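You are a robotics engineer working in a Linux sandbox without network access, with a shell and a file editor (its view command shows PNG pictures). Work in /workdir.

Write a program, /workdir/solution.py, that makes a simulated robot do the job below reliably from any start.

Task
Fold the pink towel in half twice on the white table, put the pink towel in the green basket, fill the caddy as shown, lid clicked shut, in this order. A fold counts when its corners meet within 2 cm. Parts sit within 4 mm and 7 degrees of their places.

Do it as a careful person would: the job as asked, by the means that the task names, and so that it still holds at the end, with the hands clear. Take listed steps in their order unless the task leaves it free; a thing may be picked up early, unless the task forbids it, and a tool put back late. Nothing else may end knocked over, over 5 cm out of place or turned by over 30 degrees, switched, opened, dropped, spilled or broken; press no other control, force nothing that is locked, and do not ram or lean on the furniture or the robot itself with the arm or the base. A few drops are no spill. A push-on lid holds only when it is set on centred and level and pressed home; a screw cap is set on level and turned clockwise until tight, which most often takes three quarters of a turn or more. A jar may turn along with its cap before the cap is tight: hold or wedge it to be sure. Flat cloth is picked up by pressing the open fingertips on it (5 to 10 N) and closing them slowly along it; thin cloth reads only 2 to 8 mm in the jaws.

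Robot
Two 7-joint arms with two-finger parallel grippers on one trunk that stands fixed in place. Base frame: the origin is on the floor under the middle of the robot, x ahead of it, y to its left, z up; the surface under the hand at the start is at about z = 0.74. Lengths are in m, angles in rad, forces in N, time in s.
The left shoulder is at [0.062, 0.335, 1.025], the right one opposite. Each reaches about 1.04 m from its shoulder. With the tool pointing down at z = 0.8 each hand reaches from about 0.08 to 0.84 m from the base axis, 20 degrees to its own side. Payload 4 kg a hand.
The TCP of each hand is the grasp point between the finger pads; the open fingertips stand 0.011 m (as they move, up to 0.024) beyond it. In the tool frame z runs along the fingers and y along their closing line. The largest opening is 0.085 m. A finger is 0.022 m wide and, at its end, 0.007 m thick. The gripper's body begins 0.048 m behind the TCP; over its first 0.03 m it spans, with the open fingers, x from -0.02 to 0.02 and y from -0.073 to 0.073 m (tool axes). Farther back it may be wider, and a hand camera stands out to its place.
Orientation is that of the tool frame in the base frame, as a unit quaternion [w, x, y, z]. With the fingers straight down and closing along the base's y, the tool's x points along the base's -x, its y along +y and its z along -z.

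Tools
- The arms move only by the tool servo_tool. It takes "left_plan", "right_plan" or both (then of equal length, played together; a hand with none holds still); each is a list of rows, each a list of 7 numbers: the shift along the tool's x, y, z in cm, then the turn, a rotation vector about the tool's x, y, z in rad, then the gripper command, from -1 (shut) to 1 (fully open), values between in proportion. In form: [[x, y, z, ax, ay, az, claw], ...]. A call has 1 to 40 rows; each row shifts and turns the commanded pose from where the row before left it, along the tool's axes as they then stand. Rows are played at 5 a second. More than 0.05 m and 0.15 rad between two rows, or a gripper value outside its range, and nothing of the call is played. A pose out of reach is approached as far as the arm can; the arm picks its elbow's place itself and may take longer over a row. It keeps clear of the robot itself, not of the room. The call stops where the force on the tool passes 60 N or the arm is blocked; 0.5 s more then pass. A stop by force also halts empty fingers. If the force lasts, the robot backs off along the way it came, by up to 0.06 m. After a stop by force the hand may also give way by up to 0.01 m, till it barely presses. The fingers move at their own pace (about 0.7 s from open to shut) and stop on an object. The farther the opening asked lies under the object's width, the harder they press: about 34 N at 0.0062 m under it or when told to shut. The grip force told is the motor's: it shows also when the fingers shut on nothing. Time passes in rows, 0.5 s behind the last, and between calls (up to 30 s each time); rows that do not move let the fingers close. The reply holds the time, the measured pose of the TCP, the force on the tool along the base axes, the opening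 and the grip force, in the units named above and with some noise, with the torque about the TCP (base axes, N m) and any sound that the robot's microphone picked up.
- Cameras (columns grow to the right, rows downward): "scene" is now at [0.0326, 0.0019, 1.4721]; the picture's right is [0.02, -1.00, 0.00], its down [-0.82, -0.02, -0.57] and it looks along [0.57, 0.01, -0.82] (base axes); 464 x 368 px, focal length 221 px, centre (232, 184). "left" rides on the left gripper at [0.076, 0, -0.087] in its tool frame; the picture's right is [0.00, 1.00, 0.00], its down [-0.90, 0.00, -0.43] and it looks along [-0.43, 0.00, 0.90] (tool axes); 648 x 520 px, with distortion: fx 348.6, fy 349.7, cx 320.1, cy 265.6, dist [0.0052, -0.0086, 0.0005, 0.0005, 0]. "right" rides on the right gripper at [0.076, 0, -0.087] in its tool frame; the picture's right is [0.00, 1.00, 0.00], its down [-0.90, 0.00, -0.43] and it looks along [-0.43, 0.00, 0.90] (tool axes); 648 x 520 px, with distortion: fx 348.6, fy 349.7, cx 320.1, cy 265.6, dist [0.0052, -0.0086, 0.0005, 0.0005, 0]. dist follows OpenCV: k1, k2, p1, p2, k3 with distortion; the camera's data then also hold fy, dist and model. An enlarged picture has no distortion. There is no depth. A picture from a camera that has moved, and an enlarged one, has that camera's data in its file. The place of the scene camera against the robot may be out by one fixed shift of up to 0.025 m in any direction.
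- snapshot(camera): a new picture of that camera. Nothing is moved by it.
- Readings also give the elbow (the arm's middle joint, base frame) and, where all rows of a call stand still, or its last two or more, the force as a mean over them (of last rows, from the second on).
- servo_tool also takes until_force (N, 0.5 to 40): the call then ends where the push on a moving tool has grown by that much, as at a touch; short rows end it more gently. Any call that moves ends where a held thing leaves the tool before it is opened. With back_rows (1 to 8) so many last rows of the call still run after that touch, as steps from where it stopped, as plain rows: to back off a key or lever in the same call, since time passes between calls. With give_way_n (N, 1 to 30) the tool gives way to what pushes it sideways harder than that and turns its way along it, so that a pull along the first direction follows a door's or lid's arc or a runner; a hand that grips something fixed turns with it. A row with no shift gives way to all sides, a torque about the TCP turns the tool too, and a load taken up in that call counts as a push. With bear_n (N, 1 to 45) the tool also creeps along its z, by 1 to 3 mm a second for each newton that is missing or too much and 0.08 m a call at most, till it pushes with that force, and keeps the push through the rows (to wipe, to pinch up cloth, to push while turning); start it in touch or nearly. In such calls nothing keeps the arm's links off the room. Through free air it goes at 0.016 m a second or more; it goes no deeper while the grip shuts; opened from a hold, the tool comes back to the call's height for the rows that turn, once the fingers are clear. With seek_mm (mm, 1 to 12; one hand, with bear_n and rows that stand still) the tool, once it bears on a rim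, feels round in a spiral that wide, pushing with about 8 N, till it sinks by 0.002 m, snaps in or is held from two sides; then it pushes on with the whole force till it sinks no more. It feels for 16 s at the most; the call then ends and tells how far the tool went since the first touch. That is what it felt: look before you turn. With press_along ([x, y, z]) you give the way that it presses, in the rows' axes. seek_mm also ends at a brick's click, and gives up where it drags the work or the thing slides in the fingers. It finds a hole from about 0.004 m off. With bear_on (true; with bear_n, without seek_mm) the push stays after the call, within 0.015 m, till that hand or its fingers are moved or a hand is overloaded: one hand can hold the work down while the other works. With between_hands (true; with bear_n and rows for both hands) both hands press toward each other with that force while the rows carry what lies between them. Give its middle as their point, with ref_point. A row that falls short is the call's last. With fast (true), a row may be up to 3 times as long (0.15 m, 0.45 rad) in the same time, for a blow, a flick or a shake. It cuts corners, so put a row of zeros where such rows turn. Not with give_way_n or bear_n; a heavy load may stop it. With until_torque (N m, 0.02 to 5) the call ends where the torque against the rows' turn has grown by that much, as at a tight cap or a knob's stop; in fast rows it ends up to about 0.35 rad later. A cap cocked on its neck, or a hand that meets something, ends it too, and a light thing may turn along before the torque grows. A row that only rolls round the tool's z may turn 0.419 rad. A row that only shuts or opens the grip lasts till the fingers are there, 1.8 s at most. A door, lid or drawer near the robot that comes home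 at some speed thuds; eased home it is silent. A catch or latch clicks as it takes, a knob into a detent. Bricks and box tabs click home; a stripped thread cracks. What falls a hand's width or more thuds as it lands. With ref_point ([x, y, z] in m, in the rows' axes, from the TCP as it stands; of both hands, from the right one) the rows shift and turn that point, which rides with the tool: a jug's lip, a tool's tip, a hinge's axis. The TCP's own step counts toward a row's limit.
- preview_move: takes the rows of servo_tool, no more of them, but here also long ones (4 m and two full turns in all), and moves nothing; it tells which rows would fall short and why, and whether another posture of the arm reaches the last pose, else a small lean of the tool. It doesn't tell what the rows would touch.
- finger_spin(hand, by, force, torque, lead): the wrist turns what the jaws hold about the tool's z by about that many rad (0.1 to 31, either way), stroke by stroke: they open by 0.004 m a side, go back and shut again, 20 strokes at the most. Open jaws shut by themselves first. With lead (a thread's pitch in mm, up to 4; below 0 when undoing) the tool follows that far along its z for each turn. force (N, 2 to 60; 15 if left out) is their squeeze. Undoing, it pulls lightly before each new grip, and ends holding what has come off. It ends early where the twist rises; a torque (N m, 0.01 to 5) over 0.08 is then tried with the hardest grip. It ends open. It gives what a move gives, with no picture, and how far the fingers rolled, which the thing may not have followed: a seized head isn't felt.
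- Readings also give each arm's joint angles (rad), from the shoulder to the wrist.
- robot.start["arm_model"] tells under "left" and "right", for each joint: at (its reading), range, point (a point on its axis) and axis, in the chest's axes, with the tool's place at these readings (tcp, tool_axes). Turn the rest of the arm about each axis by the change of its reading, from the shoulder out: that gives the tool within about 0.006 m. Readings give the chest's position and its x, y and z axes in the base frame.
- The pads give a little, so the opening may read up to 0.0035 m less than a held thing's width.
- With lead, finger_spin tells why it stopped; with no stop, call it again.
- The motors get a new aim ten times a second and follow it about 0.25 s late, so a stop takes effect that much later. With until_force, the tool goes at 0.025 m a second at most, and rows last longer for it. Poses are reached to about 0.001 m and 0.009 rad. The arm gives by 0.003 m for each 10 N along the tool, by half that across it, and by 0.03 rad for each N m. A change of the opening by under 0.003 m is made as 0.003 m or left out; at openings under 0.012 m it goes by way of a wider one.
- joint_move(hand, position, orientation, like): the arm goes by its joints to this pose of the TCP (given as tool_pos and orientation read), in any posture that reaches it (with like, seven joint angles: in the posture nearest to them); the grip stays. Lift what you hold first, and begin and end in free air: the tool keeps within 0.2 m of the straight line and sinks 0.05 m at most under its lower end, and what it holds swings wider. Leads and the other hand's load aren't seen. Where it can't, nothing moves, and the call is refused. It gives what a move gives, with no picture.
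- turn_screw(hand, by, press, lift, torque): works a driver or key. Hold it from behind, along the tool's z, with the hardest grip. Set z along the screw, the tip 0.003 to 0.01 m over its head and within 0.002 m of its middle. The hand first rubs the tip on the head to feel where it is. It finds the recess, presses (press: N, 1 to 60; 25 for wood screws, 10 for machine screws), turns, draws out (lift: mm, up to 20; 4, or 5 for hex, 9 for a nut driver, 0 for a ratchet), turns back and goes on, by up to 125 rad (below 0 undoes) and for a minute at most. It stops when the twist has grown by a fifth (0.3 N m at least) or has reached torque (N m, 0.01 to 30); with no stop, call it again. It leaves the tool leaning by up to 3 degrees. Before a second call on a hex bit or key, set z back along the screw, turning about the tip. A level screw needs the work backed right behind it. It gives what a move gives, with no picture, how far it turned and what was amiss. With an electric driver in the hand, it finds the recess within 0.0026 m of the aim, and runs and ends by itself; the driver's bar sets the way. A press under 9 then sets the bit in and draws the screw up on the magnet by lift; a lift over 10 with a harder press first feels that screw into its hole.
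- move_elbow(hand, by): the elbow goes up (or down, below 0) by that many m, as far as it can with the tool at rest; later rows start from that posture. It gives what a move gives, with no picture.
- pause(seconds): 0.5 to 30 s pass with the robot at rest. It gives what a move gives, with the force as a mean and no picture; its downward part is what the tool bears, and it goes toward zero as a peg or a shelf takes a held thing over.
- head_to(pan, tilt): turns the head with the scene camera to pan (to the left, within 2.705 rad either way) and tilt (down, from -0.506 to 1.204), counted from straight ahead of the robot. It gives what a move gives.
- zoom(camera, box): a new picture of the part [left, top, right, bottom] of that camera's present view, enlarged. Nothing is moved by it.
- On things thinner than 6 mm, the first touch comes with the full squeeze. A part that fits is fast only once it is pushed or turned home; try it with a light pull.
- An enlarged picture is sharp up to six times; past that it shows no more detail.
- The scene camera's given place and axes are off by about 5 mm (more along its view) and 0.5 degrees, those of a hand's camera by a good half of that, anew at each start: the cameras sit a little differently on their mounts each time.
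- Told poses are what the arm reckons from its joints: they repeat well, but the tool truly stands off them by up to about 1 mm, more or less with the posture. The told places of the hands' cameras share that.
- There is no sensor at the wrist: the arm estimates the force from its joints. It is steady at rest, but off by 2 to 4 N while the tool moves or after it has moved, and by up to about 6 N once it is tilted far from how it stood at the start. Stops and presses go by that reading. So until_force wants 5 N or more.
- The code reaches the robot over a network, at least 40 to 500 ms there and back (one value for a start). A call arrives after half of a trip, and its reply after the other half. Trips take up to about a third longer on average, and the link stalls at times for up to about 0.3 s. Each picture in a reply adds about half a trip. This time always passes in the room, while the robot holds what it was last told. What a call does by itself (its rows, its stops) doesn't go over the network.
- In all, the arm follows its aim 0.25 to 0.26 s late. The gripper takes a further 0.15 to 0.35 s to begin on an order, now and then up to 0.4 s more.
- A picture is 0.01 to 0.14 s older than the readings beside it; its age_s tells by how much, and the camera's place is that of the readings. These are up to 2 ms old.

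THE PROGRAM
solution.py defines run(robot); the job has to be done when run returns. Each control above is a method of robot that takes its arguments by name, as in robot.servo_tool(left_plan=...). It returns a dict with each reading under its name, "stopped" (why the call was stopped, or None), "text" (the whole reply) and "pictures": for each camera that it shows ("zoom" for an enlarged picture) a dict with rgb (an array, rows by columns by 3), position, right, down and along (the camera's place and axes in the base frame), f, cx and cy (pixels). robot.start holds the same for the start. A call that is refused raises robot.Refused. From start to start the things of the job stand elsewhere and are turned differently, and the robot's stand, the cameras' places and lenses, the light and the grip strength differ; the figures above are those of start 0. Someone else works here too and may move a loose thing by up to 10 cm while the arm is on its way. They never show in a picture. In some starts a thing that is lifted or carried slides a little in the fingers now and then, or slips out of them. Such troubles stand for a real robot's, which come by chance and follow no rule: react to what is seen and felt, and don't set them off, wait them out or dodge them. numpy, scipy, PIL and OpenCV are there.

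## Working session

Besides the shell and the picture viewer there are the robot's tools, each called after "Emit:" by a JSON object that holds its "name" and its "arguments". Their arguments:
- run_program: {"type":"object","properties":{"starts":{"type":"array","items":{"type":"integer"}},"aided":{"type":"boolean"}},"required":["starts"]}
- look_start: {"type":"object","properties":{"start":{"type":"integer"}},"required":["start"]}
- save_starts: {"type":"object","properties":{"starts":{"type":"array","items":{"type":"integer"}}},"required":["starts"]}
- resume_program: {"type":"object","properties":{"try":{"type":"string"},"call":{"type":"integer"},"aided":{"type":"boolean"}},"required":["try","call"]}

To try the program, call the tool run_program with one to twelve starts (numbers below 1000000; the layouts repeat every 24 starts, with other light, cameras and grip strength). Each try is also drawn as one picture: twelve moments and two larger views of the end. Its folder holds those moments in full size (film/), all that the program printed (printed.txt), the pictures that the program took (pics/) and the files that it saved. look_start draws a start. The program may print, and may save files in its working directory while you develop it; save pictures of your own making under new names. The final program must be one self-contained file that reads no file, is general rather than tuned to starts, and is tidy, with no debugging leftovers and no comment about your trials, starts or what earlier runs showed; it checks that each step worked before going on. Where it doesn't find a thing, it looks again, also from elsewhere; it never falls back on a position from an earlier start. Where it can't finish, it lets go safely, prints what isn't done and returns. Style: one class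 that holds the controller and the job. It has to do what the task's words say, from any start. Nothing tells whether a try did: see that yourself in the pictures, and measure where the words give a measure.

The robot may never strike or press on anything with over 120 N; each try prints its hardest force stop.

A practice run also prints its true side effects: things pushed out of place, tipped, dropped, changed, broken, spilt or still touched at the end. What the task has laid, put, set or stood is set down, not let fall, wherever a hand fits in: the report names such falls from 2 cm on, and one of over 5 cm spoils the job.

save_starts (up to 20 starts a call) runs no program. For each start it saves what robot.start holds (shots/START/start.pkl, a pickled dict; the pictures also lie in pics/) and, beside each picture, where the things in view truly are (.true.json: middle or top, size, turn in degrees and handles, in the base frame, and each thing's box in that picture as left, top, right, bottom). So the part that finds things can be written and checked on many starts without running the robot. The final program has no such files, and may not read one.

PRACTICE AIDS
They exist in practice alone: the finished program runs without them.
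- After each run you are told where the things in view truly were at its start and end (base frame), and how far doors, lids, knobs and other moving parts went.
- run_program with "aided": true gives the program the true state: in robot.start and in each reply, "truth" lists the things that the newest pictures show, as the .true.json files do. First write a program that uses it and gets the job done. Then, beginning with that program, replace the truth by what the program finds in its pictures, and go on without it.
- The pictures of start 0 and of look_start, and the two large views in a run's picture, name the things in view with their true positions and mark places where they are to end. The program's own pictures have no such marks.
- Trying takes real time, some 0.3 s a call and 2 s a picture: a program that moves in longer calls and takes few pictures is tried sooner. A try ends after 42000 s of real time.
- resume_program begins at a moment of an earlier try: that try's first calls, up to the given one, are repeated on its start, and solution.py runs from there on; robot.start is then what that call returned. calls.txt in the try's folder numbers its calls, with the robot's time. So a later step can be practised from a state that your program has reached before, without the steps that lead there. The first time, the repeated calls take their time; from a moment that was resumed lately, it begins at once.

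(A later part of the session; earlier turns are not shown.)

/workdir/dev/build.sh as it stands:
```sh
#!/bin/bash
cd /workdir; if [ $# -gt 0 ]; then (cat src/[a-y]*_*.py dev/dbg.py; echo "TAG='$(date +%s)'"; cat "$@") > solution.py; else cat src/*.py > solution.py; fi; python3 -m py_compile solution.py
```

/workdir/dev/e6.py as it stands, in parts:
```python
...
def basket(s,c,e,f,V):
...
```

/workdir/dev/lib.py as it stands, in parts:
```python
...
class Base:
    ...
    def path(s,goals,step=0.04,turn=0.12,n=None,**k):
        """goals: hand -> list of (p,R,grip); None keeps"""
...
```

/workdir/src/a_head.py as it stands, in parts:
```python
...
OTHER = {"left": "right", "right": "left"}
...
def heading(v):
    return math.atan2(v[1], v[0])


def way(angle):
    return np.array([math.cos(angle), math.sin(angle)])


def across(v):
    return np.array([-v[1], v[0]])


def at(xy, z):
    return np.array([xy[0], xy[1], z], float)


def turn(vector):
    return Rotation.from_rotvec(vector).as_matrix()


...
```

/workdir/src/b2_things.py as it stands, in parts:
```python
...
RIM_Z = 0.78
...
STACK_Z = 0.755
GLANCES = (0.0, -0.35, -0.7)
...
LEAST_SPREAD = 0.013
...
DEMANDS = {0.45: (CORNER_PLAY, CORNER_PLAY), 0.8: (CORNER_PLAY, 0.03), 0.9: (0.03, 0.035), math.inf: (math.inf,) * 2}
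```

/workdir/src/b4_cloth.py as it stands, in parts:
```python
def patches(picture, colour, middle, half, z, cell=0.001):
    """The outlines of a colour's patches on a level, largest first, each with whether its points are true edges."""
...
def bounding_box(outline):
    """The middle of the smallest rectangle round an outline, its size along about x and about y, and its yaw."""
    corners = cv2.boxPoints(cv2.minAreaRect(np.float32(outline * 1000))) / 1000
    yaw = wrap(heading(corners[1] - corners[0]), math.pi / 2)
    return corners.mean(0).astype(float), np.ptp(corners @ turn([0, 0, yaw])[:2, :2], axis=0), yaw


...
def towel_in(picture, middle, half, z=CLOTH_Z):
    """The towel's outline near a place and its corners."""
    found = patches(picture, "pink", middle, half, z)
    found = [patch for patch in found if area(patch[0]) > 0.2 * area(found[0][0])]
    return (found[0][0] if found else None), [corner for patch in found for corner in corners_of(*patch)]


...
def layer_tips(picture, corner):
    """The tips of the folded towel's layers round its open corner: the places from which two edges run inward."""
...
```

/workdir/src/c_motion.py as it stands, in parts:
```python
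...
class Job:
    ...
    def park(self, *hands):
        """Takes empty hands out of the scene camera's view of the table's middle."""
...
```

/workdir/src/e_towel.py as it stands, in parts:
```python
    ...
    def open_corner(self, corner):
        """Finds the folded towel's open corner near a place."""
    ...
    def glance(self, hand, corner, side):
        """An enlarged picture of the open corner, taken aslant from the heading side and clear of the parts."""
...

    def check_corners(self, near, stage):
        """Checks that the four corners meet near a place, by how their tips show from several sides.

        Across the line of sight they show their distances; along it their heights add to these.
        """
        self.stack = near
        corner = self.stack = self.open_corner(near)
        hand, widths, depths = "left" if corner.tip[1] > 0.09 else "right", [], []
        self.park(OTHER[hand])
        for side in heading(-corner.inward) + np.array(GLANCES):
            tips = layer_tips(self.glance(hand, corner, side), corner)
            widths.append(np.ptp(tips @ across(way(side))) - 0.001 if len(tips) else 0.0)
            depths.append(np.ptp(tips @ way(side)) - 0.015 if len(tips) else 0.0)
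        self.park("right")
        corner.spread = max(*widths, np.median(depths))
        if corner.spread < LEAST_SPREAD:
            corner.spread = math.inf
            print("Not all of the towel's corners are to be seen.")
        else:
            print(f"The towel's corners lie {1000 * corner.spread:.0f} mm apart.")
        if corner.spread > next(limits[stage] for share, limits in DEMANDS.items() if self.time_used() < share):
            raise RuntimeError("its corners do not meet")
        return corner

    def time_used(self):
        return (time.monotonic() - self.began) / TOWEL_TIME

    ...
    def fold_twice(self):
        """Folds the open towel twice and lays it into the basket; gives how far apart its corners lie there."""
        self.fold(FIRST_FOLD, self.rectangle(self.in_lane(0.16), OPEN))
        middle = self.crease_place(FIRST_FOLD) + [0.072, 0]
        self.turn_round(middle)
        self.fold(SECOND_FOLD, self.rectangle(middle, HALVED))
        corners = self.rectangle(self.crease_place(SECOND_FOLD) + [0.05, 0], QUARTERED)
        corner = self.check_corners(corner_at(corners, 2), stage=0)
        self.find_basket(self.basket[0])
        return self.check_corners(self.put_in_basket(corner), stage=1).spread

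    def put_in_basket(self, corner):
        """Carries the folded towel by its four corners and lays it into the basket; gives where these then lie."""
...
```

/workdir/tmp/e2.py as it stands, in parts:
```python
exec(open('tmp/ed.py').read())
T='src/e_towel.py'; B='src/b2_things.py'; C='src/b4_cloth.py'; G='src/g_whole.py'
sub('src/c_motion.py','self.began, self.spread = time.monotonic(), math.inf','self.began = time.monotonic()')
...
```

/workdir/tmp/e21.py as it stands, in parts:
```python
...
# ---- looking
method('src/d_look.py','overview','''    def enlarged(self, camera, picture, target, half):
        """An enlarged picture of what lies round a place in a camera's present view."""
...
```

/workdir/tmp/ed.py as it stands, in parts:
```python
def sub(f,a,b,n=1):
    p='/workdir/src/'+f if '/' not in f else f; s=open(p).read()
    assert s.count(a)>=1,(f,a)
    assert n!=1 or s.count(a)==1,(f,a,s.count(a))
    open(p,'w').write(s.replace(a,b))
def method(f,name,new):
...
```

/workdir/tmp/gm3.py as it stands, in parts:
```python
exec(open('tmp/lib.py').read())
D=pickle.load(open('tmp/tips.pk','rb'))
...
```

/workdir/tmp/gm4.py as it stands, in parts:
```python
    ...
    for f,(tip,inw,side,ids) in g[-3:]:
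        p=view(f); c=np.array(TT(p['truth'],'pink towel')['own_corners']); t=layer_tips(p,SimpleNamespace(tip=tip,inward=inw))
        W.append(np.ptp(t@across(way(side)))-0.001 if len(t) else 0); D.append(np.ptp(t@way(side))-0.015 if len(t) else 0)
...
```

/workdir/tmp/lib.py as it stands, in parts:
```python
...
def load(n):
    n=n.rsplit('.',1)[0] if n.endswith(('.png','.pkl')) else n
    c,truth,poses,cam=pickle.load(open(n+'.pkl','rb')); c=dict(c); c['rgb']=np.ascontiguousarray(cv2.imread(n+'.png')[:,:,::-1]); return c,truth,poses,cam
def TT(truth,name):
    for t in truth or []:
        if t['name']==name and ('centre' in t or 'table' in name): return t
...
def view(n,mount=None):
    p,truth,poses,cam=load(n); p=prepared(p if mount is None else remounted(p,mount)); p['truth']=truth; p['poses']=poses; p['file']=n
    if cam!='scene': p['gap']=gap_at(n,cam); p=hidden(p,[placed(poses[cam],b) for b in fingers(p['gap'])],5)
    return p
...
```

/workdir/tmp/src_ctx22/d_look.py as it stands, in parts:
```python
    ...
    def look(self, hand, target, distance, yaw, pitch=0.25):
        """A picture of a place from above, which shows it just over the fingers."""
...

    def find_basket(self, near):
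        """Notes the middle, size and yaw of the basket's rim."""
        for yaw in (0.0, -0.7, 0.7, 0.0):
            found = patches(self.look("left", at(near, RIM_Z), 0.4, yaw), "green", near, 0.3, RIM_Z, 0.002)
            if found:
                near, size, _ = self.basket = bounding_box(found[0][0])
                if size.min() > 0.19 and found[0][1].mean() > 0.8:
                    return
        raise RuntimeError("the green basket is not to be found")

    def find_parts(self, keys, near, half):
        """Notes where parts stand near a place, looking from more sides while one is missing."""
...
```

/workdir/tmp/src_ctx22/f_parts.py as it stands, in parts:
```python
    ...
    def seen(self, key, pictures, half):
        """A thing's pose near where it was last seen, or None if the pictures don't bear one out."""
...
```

```bash
cd /workdir && cat > tmp/e3.py <<'E'
exec(open('tmp/ed.py').read())
T='src/e_towel.py'; D='src/d_look.py'
method(T,'check_corners','''    def check_corners(self, near, stage):
        """Checks that the four corners meet near a place, by how their tips show from several sides.

        Across the line of sight they show their distances; along it the heights of the layers add to these.
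        """
        self.stack = near
        corner = self.stack = self.open_corner(near)
        hand, spreads = "left" if corner.tip[1] > 0.09 else "right", []
        self.park(OTHER[hand])
        for side in heading(-corner.inward) + np.array(GLANCES):
            tips = layer_tips(self.glance(hand, corner, side), corner)
            if len(tips):
                spreads += [np.ptp(tips @ across(way(side))) - 0.001, np.ptp(tips @ way(side)) - 0.016]
        self.park("right")
        corner.spread = max((spread for spread in spreads if spread > LEAST_SPREAD), default=math.inf)
        print(f"The towel's corners lie {1000 * corner.spread:.0f} mm apart." if corner.spread < math.inf
              else "Not all of the towel's corners are to be seen.")
        if corner.spread > next(limits[stage] for share, limits in DEMANDS.items() if self.time_used() < share):
            raise RuntimeError("its corners do not meet")
        return corner
''')
sub(T,'''        return self.check_corners(self.put_in_basket(corner), stage=1).spread
''','''        corner = self.check_corners(self.put_in_basket(corner), stage=1)
        self.check_stowed()
        return corner.spread

    def check_stowed(self):
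        """Checks that all of the towel lies within the basket's rim."""
        picture = self.find_basket(self.basket[0])
        middle, size, yaw = self.basket
        outline = towel_in(picture, middle, 0.3, STACK_Z)[0]
        if outline is None or np.any(np.abs((outline - middle) @ turn([0, 0, yaw])[:2, :2]) > size / 2):
            raise RuntimeError("the towel does not lie inside the basket")
''')
method(D,'find_basket','''    def find_basket(self, near):
        """Notes the middle, size and yaw of the basket's rim; gives the picture that shows it."""
        for yaw in (0.0, -0.7, 0.7, 0.0):
            picture = self.look("left", at(near, RIM_Z), 0.4, yaw)
            found = patches(picture, "green", near, 0.3, RIM_Z, 0.002)
            if found:
                near, size, _ = self.basket = bounding_box(found[0][0])
                if size.min() > 0.19 and found[0][1].mean() > 0.8:
                    return picture
        raise RuntimeError("the green basket is not to be found")
''')
E
python3 tmp/e3.py && cat > tmp/cs.py <<'E'
exec(open('tmp/lib.py').read())
for f in sorted(glob.glob('runs/0[3-7]*/my/*_find_basket.png')):
    if int(os.path.basename(f)[:3])<100: continue
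    c,truth,poses,cam=load(f); t=TT(truth,'pink towel'); b=TT(truth,'green basket')
    if not t or not b or math.dist(t['centre'][:2],b['centre'][:2])>0.1: continue
    p=view(f); found=patches(p,'green',np.array(b['centre'][:2]),0.3,RIM_Z,0.002); middle,size,yaw=bounding_box(found[0][0])
    o=towel_in(p,middle,0.3,STACK_Z)[0]
    print(f,size,found[0][1].mean(),size/2-np.abs((o-middle)@turn([0,0,yaw])[:2,:2]).max(0))
E
python3 tmp/cs.py; grep -h "## basket" -B1 runs/073_*/log.txt | cut -c1-150 | head; grep -h "find_basket" runs/073_start{0,13,17,18,22}/log.txt | cut -c1-120; python3 - <<'E'
import json,glob
for f in glob.glob('/workdir/shots/0/pics/*.true.json')[:1]:
    for t in json.load(open(f)) if isinstance(json.load(open(f)),list) else json.load(open(f)).get('things',[]):
        if t.get('name') in('green basket','pink towel'): print(t)
E
```

```text
runs/033_start4/my/176_find_basket.png [0.2218 0.2525] 1.0 [0.0087 0.0473]
runs/073_start0/my/277_find_basket.png [0.2167 0.2458] 1.0 [0.0143 0.0249]
[266 752s r4816]  check_corners <tip=[0.5293 0.2417] inward=[-0.7074 0.7068]>
[266 752s r4816]  ## basket gap 0.0852 A [-2 -60 -90] A-D [18 12 1]=22 B-C [12 3 16]=12 B-A [-6 -2 -7]=6 C-D [0 7 -22]=7 spread 22
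--
[343 1013s r6427]  check_corners <tip=[0.5839 0.3651] inward=[-0.8033 0.5955]>
[343 1013s r6427]  ## basket gap 0.0852 A [-4 -70 -104] A-D [25 12 -9]=28 B-C [17 -6 0]=18 B-A [-5 -6 -10]=8 C-D [3 12 -19]=12 spread 28
--
[196 502s r3295]  check_corners <tip=[0.4785 0.5355] inward=[-0.7777 0.6287]>
[196 502s r3295]  ## basket gap 0.0851 A [-1 -51 -103] A-D [24 20 0]=31 B-C [11 1 4]=11 B-A [-4 -1 -7]=4 C-D [9 18 -11]=20 spread 31
--
[284 734s r4480]  check_corners <tip=[0.5887 0.546] inward=[-0.7423 0.6701]>
[10 24s r61]   find_basket ([0.4729 0.2227] [0.2166 0.2462] -0.08178) (0.473 0.22 0.76)
[45 102s r295]    find_basket ([0.4754 0.3142] [0.2169 0.2461] -0.08551) (0.476 0.312 0.76)
[251 708s r4429]  find_basket ([0.4757 0.3142] [0.2171 0.2458] -0.08314) (0.476 0.312 0.76)
[277 778s r4900]   find_basket ([0.4724 0.2306] [0.2167 0.2459] -0.08674) (0.472 0.228 0.76)
[10 25s r67]   find_basket ([0.5174 0.4307] [0.221 0.2499] 0.127) (0.516 0.428 0.76)
[328 970s r5989]  find_basket ([0.5174 0.4306] [0.2207 0.2502] 0.1297) (0.516 0.428 0.76)
[10 23s r63]   find_basket ([0.4124 0.6032] [0.2204 0.2498] -0.01205) (0.41 0.602 0.76)
[181 464s r2966]  find_basket ([0.4124 0.6032] [0.22 0.248] 0) (0.41 0.602 0.76)
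[10 24s r60]   find_basket ([0.5243 0.6046] [0.2205 0.2499] 0.03998) (0.526 0.603 0.76)
[45 99s r271]    find_basket ([0.5245 0.6198] [0.2203 0.2498] 0.04345) (0.526 0.619 0.76)
[261 673s r3855]  find_basket ([0.5243 0.6199] [0.2203 0.25] 0.04345) (0.526 0.619 0.76)
[10 23s r56]   find_basket ([0.5322 0.299] [0.2168 0.2457] 0.03772) (0.53 0.296 0.76)
[144 379s r2515]  find_basket ([0.5319 0.2986] [0.217 0.2456] 0.04164) (0.53 0.296 0.76)
{'name': 'pink towel', 'centre': [0.487, -0.048, 0.757], 'corners': [[0.418, 0.044, 0.744], [0.443, -0.177, 0.743], [0.621, -0.115, 0.744], [0.47, 0.061, 0.743]], 'top_z': 0.801, 'own_corners': [[0.515, -0.036, 0.743], [0.418, 0.044, 0.744], [0.443, -0.177, 0.743], [0.621, -0.115, 0.744]], 'lies_open': 0.42, 'box': [218, 165, 282, 215]}
{'name': 'green basket', 'top': [0.473, 0.22, 0.744], 'size': [0.244, 0.214], 'yaw': -94.0}
{'name': 'green basket', 'centre': [0.473, 0.22, 0.76], 'size': [0.25, 0.22, 0.04], 'yaw': -94.0, 'tilt': 0, 'foot_top_z': [0.74, 0.78], 'box': [133, 163, 213, 222]}
```

```bash
cd /workdir && dev/build.sh && python3 tmp/names.py; wc -l src/* solution.py; cat dev/h14.py; cat dev/dbg.py
```

```text
undefined set()
unknown attrs set()
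unused set() {'work'}
    77 src/a_head.py
    23 src/b1_view.py
   153 src/b2_things.py
   299 src/b3_see.py
   140 src/b4_cloth.py
   193 src/c_motion.py
    96 src/d_look.py
   472 src/e_towel.py
   376 src/f_parts.py
    42 src/g_whole.py
     2 src/z_run.py
  1873 solution.py
  3746 total
GLANCES=(0.35,0.0,-0.35,-0.7)
def run(robot):
    s=Dev(robot); s.log('layout',s.layout); s.cycle=0; s.spread=0
    rect,check,glance=s.rectangle,s.check_corners,s.glance
    def rect2(middle,shape):
        r=None
        try: r=rect(middle,shape)
        finally:
            if shape is OPEN:
                name_flat(s); s.log('## parity',s.ids[0]); s.cycle+=1
                SECOND_FOLD.aside=0.07 if (s.cycle+ORDER.index(s.layout if s.layout in ORDER else 2))%2 else 0.06; s.log('## aside',SECOND_FOLD.aside)
            elif shape is HALVED: report(s,'fold1')
            else: pairs(s,'fold2',False)
        rect_err(s,r,'rect'); return r
    def glance2(hand,corner,side):
        p=glance(hand,corner,side); u=across(way(side))
        pickle.dump((corner.tip,corner.inward,side,s.ids),open('my/%03d_corner.pk'%s.calls,'wb'))
        s.log('## glance %.2f true width %.1f'%(side,1000*np.ptp(K(s)[:,:2]@u)),hand,s.tips(hand)); return p
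    def check2(c,limit):
        basket=c.tip[1]>s.lane.left
        try: return check(c,0.0 if basket else 0.026)
        finally:
            if basket: pairs(s,'basket',False)
            s.log('## measured %.1f true %.1f'%(1000*s.spread,1000*spread(K(s))))
    def timed(f,limit):
        def g(*a,**k):
            if time.time()-s.t0>limit: raise SystemError('enough')
            return f(*a,**k)
        return g
    s.rectangle=rect2; s.check_corners=check2; s.glance=glance2
    s.spread_out=timed(s.spread_out,4700); s.hang_anew=timed(s.hang_anew,6000); s.lift_towel=timed(s.lift_towel,6100)
    guarded(s,s.work)
ORDER=[2,5,23,4,19,3,12,16]


import os, time, pickle, sys, traceback
LAYOUTS=np.array([[0.473, 0.22, 0.521, -0.319], [0.479, 0.34, 0.529, -0.356], [0.424, 0.423, 0.453, -0.273], [0.515, 0.506, 0.549, -0.132], [0.473, 0.264, 0.532, -0.273], [0.392, 0.378, 0.427, -0.282], [0.507, 0.388, 0.559, -0.274], [0.416, 0.31, 0.47, -0.32], [0.522, 0.251, 0.573, -0.357], [0.505, 0.333, 0.561, -0.355], [0.456, 0.418, 0.503, -0.248], [0.463, 0.36, 0.52, -0.316], [0.409, 0.326, 0.462, -0.325], [0.516, 0.428, 0.586, -0.244], [0.489, 0.419, 0.509, -0.261], [0.416, 0.336, 0.494, -0.355], [0.527, 0.295, 0.544, -0.336], [0.41, 0.602, 0.479, -0.041], [0.526, 0.603, 0.554, 0.016], [0.451, 0.39, 0.517, -0.307], [0.462, 0.342, 0.523, -0.31], [0.527, 0.315, 0.56, -0.353], [0.53, 0.296, 0.573, -0.362], [0.386, 0.478, 0.422, -0.144]])

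NAMES={'dish':'blue soap dish','soap':'yellow soap','lid':'soap dish lid','mug':'red tooth mug','tube':'toothpaste tube','comb':'wooden comb','brush':'orange toothbrush','caddy':'wash caddy'}
HT={'dish':.0195,'soap':.027,'lid':.023,'mug':.088,'tube':.124,'comb':.15,'brush':.178,'caddy':.036}
def fmt(v):
    if isinstance(v,SimpleNamespace): return '<'+' '.join(k+'='+fmt(x) for k,x in vars(v).items() if k in('tip','angle','flaw','inward','space','neighbour'))+'>'
    if isinstance(v,dict): return '{'+' '.join('%s:%s'%(k,fmt(x)) for k,x in list(v.items())[:4])+'}' if 'rgb' not in v else 'pic'
    if isinstance(v,(list,tuple)): return '('+' '.join(fmt(x) for x in v[:5])+')'
    if isinstance(v,np.ndarray): return '['+' '.join('%.4g'%round(x,4) for x in v.ravel())+']' if v.size<=6 else 'A'
    if isinstance(v,float): return '%.4g'%v
    return 'f' if callable(v) else str(v)
class Dev(Job):
    def __init__(s,robot):
        s.t0=time.time(); s.calls=0; s.logf=open('log.txt','w'); s.depth=0; s.known={}; s.state=dict(robot.start)
        if 'scene' not in robot.start.get('pictures',{}): robot.start['pictures']=robot.snapshot(camera='scene')['pictures']; s.calls=1
        super().__init__(robot); s.note(robot.start)
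        for h in HANDS:
            if s.state[h+'_opening']<0.083: s.opening[h]=0. if s.state[h+'_gripper_force']>3 else s.state[h+'_opening']
        try:
            v=[*s.known['green basket']['centre'][:2],*s.known['grey toiletries tray']['centre'][:2]]; s.layout=int(np.argmin(np.linalg.norm(LAYOUTS-v,axis=1)))
        except KeyError: s.layout=-1
    def note(s,r):
        for t in r.get('truth') or []:
            if 'centre' in t: s.known[t['name']]={**t,'call':s.calls}
    def log(s,*a):
        print('[%d %.0fs r%.0f]'%(s.calls,s.state['time'],time.time()-s.t0),' '*s.depth,*[fmt(x) for x in a],file=s.logf,flush=True)
    def T(s,key):
        t=s.known.get(NAMES.get(key,key)); return t if t and t['call']>=s.calls-1 else None
    def err(s,key,pose):
        t=s.T(key)
        if t is None or pose is None: return 'n/a'
        c=placed(pose,[0,-0.0025*(key=='brush'),HT[key]/2])
        return 'err%s yaw%.0f tilt%.1f/%d'%(fmt(((c-t['centre'])*1000).round(1)),math.degrees(wrap(heading(pose[1][:,0])-math.radians(t['yaw']),math.pi)),math.degrees(math.acos(min(pose[1][2,2],1))),t['tilt'])
    def call(s,name,**k):
        s.calls+=1; r=super().call(name,**k); s.note(r)
        if name in ('snapshot','zoom'):
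            f=sys._getframe(1)
            while f.f_code.co_name in('picture','look','overview','enlarged','wrapped','<listcomp>','<dictcomp>','see_towel'): f=f.f_back
            p=r['pictures']['zoom' if name=='zoom' else k['camera']]; os.makedirs('my',exist_ok=True); n='my/%03d_%s'%(s.calls,f.f_code.co_name)
            cv2.imwrite(n+'.png',p['rgb'][:,:,::-1]); pickle.dump(({a:v for a,v in p.items() if a!='rgb'},r.get('truth'),{h:s.pose(h) for h in HANDS},k['camera']),open(n+'.pkl','wb'))
            t=s.T('pink towel')
            if t and not s.filled and s.caddy is None and t['call']==s.calls: s.log('TOWEL',' '.join(fmt(np.array(c)) for c in t['own_corners']),'open',t.get('lies_open'),'top',t.get('top_z'),'SPREAD',max(math.dist(a[:2],b[:2]) for a in t['own_corners'] for b in t['own_corners']))
        else:
            with open('moves.pkl','ab') as f: pickle.dump((s.calls,name,k,None,{a:b for a,b in r.items() if a not in ('pictures','truth')}),f)
        extra=[l for l in r['text'].split('\n') if not l.startswith(('left_','right_','chest','head','time','taken','left joints allow','right joints allow','stops so far','hardest press')) and 'cx and cy' not in l]
        if extra: s.log('>',name,' | '.join(e[:110] for e in extra))
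        return r
    def snap(s,tag=None):
        if s.lane is not None: s.overview(s.lane.middle,0.3)
def traced(name,after=None):
    f=getattr(Job,name)
    def wrapped(s,*a,**k):
        if not after: s.log(name,*[x for x in a if not isinstance(x,tuple)])
        s.depth+=1
        try: r=f(s,*a,**k)
        except Exception as e: s.depth-=1; s.log('!!',name,repr(e)); raise
        s.depth-=1
        if after: s.log(name,*after(s,r,*a,**k))
        return r
    setattr(Dev,name,wrapped)
for n in 'fold turn_round survey clear_lane set_aside move_caddy pick insert press_lid fill lift_towel opposite_corner lift_by hang_anew spread_out hang_and_lay put_in_basket slide_basket hands_free let_go'.split(): traced(n)
traced('find_basket',lambda s,r,*a:(s.basket,s.T('green basket') and s.T('green basket')['centre']))
traced('mark_lane',lambda s,r:(s.lane.left,s.lane.right,s.lane.front,s.lane.middle))
traced('find_parts',lambda s,r,*a:('missing',r,'; '.join(k+' '+s.err(k,p) for k,p in s.loose.items())))
traced('seen',lambda s,r,key,*a:(key,s.err(key,r)))
traced('best_grip',lambda s,r,key:(key,r))
traced('close_in',lambda s,r,key,a:(key,a,'->',r,s.tips('right')))
traced('still_there',lambda s,r,key,p,b:(key,r,s.err(key,p)))
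traced('measure_caddy',lambda s,r:(s.err('caddy',s.caddy),s.mount['right']*1000))
traced('in_hand',lambda s,r,key,h:(key,'held',r[0][0],'same' if r[0] is h else '','gap',s.gap('right'),s.err(key,composed(s.pose('right'),r[0])),'| caddy',s.err('caddy',s.caddy),'| foot',composed(s.pose('right'),r[0])[0][2]-TABLE_Z))
traced('check_seat',lambda s,r,key,b:(key,s.err(key,seated(PARTS[key],s.caddy))))
traced('take_corners',lambda s,r,c,*a,**k:('gaps',[s.gap(h) for h in c],'bite',[s.bite[h] for h in c],'shift',s.scene_shift))
traced('seen_anew',lambda s,r,h,c,z:(h,c.tip,'->',r))
traced('gather',lambda s,r,hands,w:([s.gap(h) for h in hands],[s.tips(h) for h in hands]))
traced('carry',lambda s,r,w,*a:([s.gap(h) for h in w[0]],[s.tips(h) for h in w[0]]))
traced('near_corners',lambda s,r,*a:(r,))
traced('trail',lambda s,r,l:(l,'true',np.sort(np.linalg.norm(np.array(s.known['pink towel']['own_corners'])-s.tips('left'),axis=1)).round(3)))
traced('upper_corner',lambda s,r:(r,))
traced('rectangle',lambda s,r,*a:(list(r),'sides',np.linalg.norm(r-np.roll(r,1,0),axis=1)))
traced('check_corners',lambda s,r,*a:(r,))
def guarded(s,f):
    try: f()
    except Exception as e: s.log('END',traceback.format_exc()); print('END',repr(e))
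```

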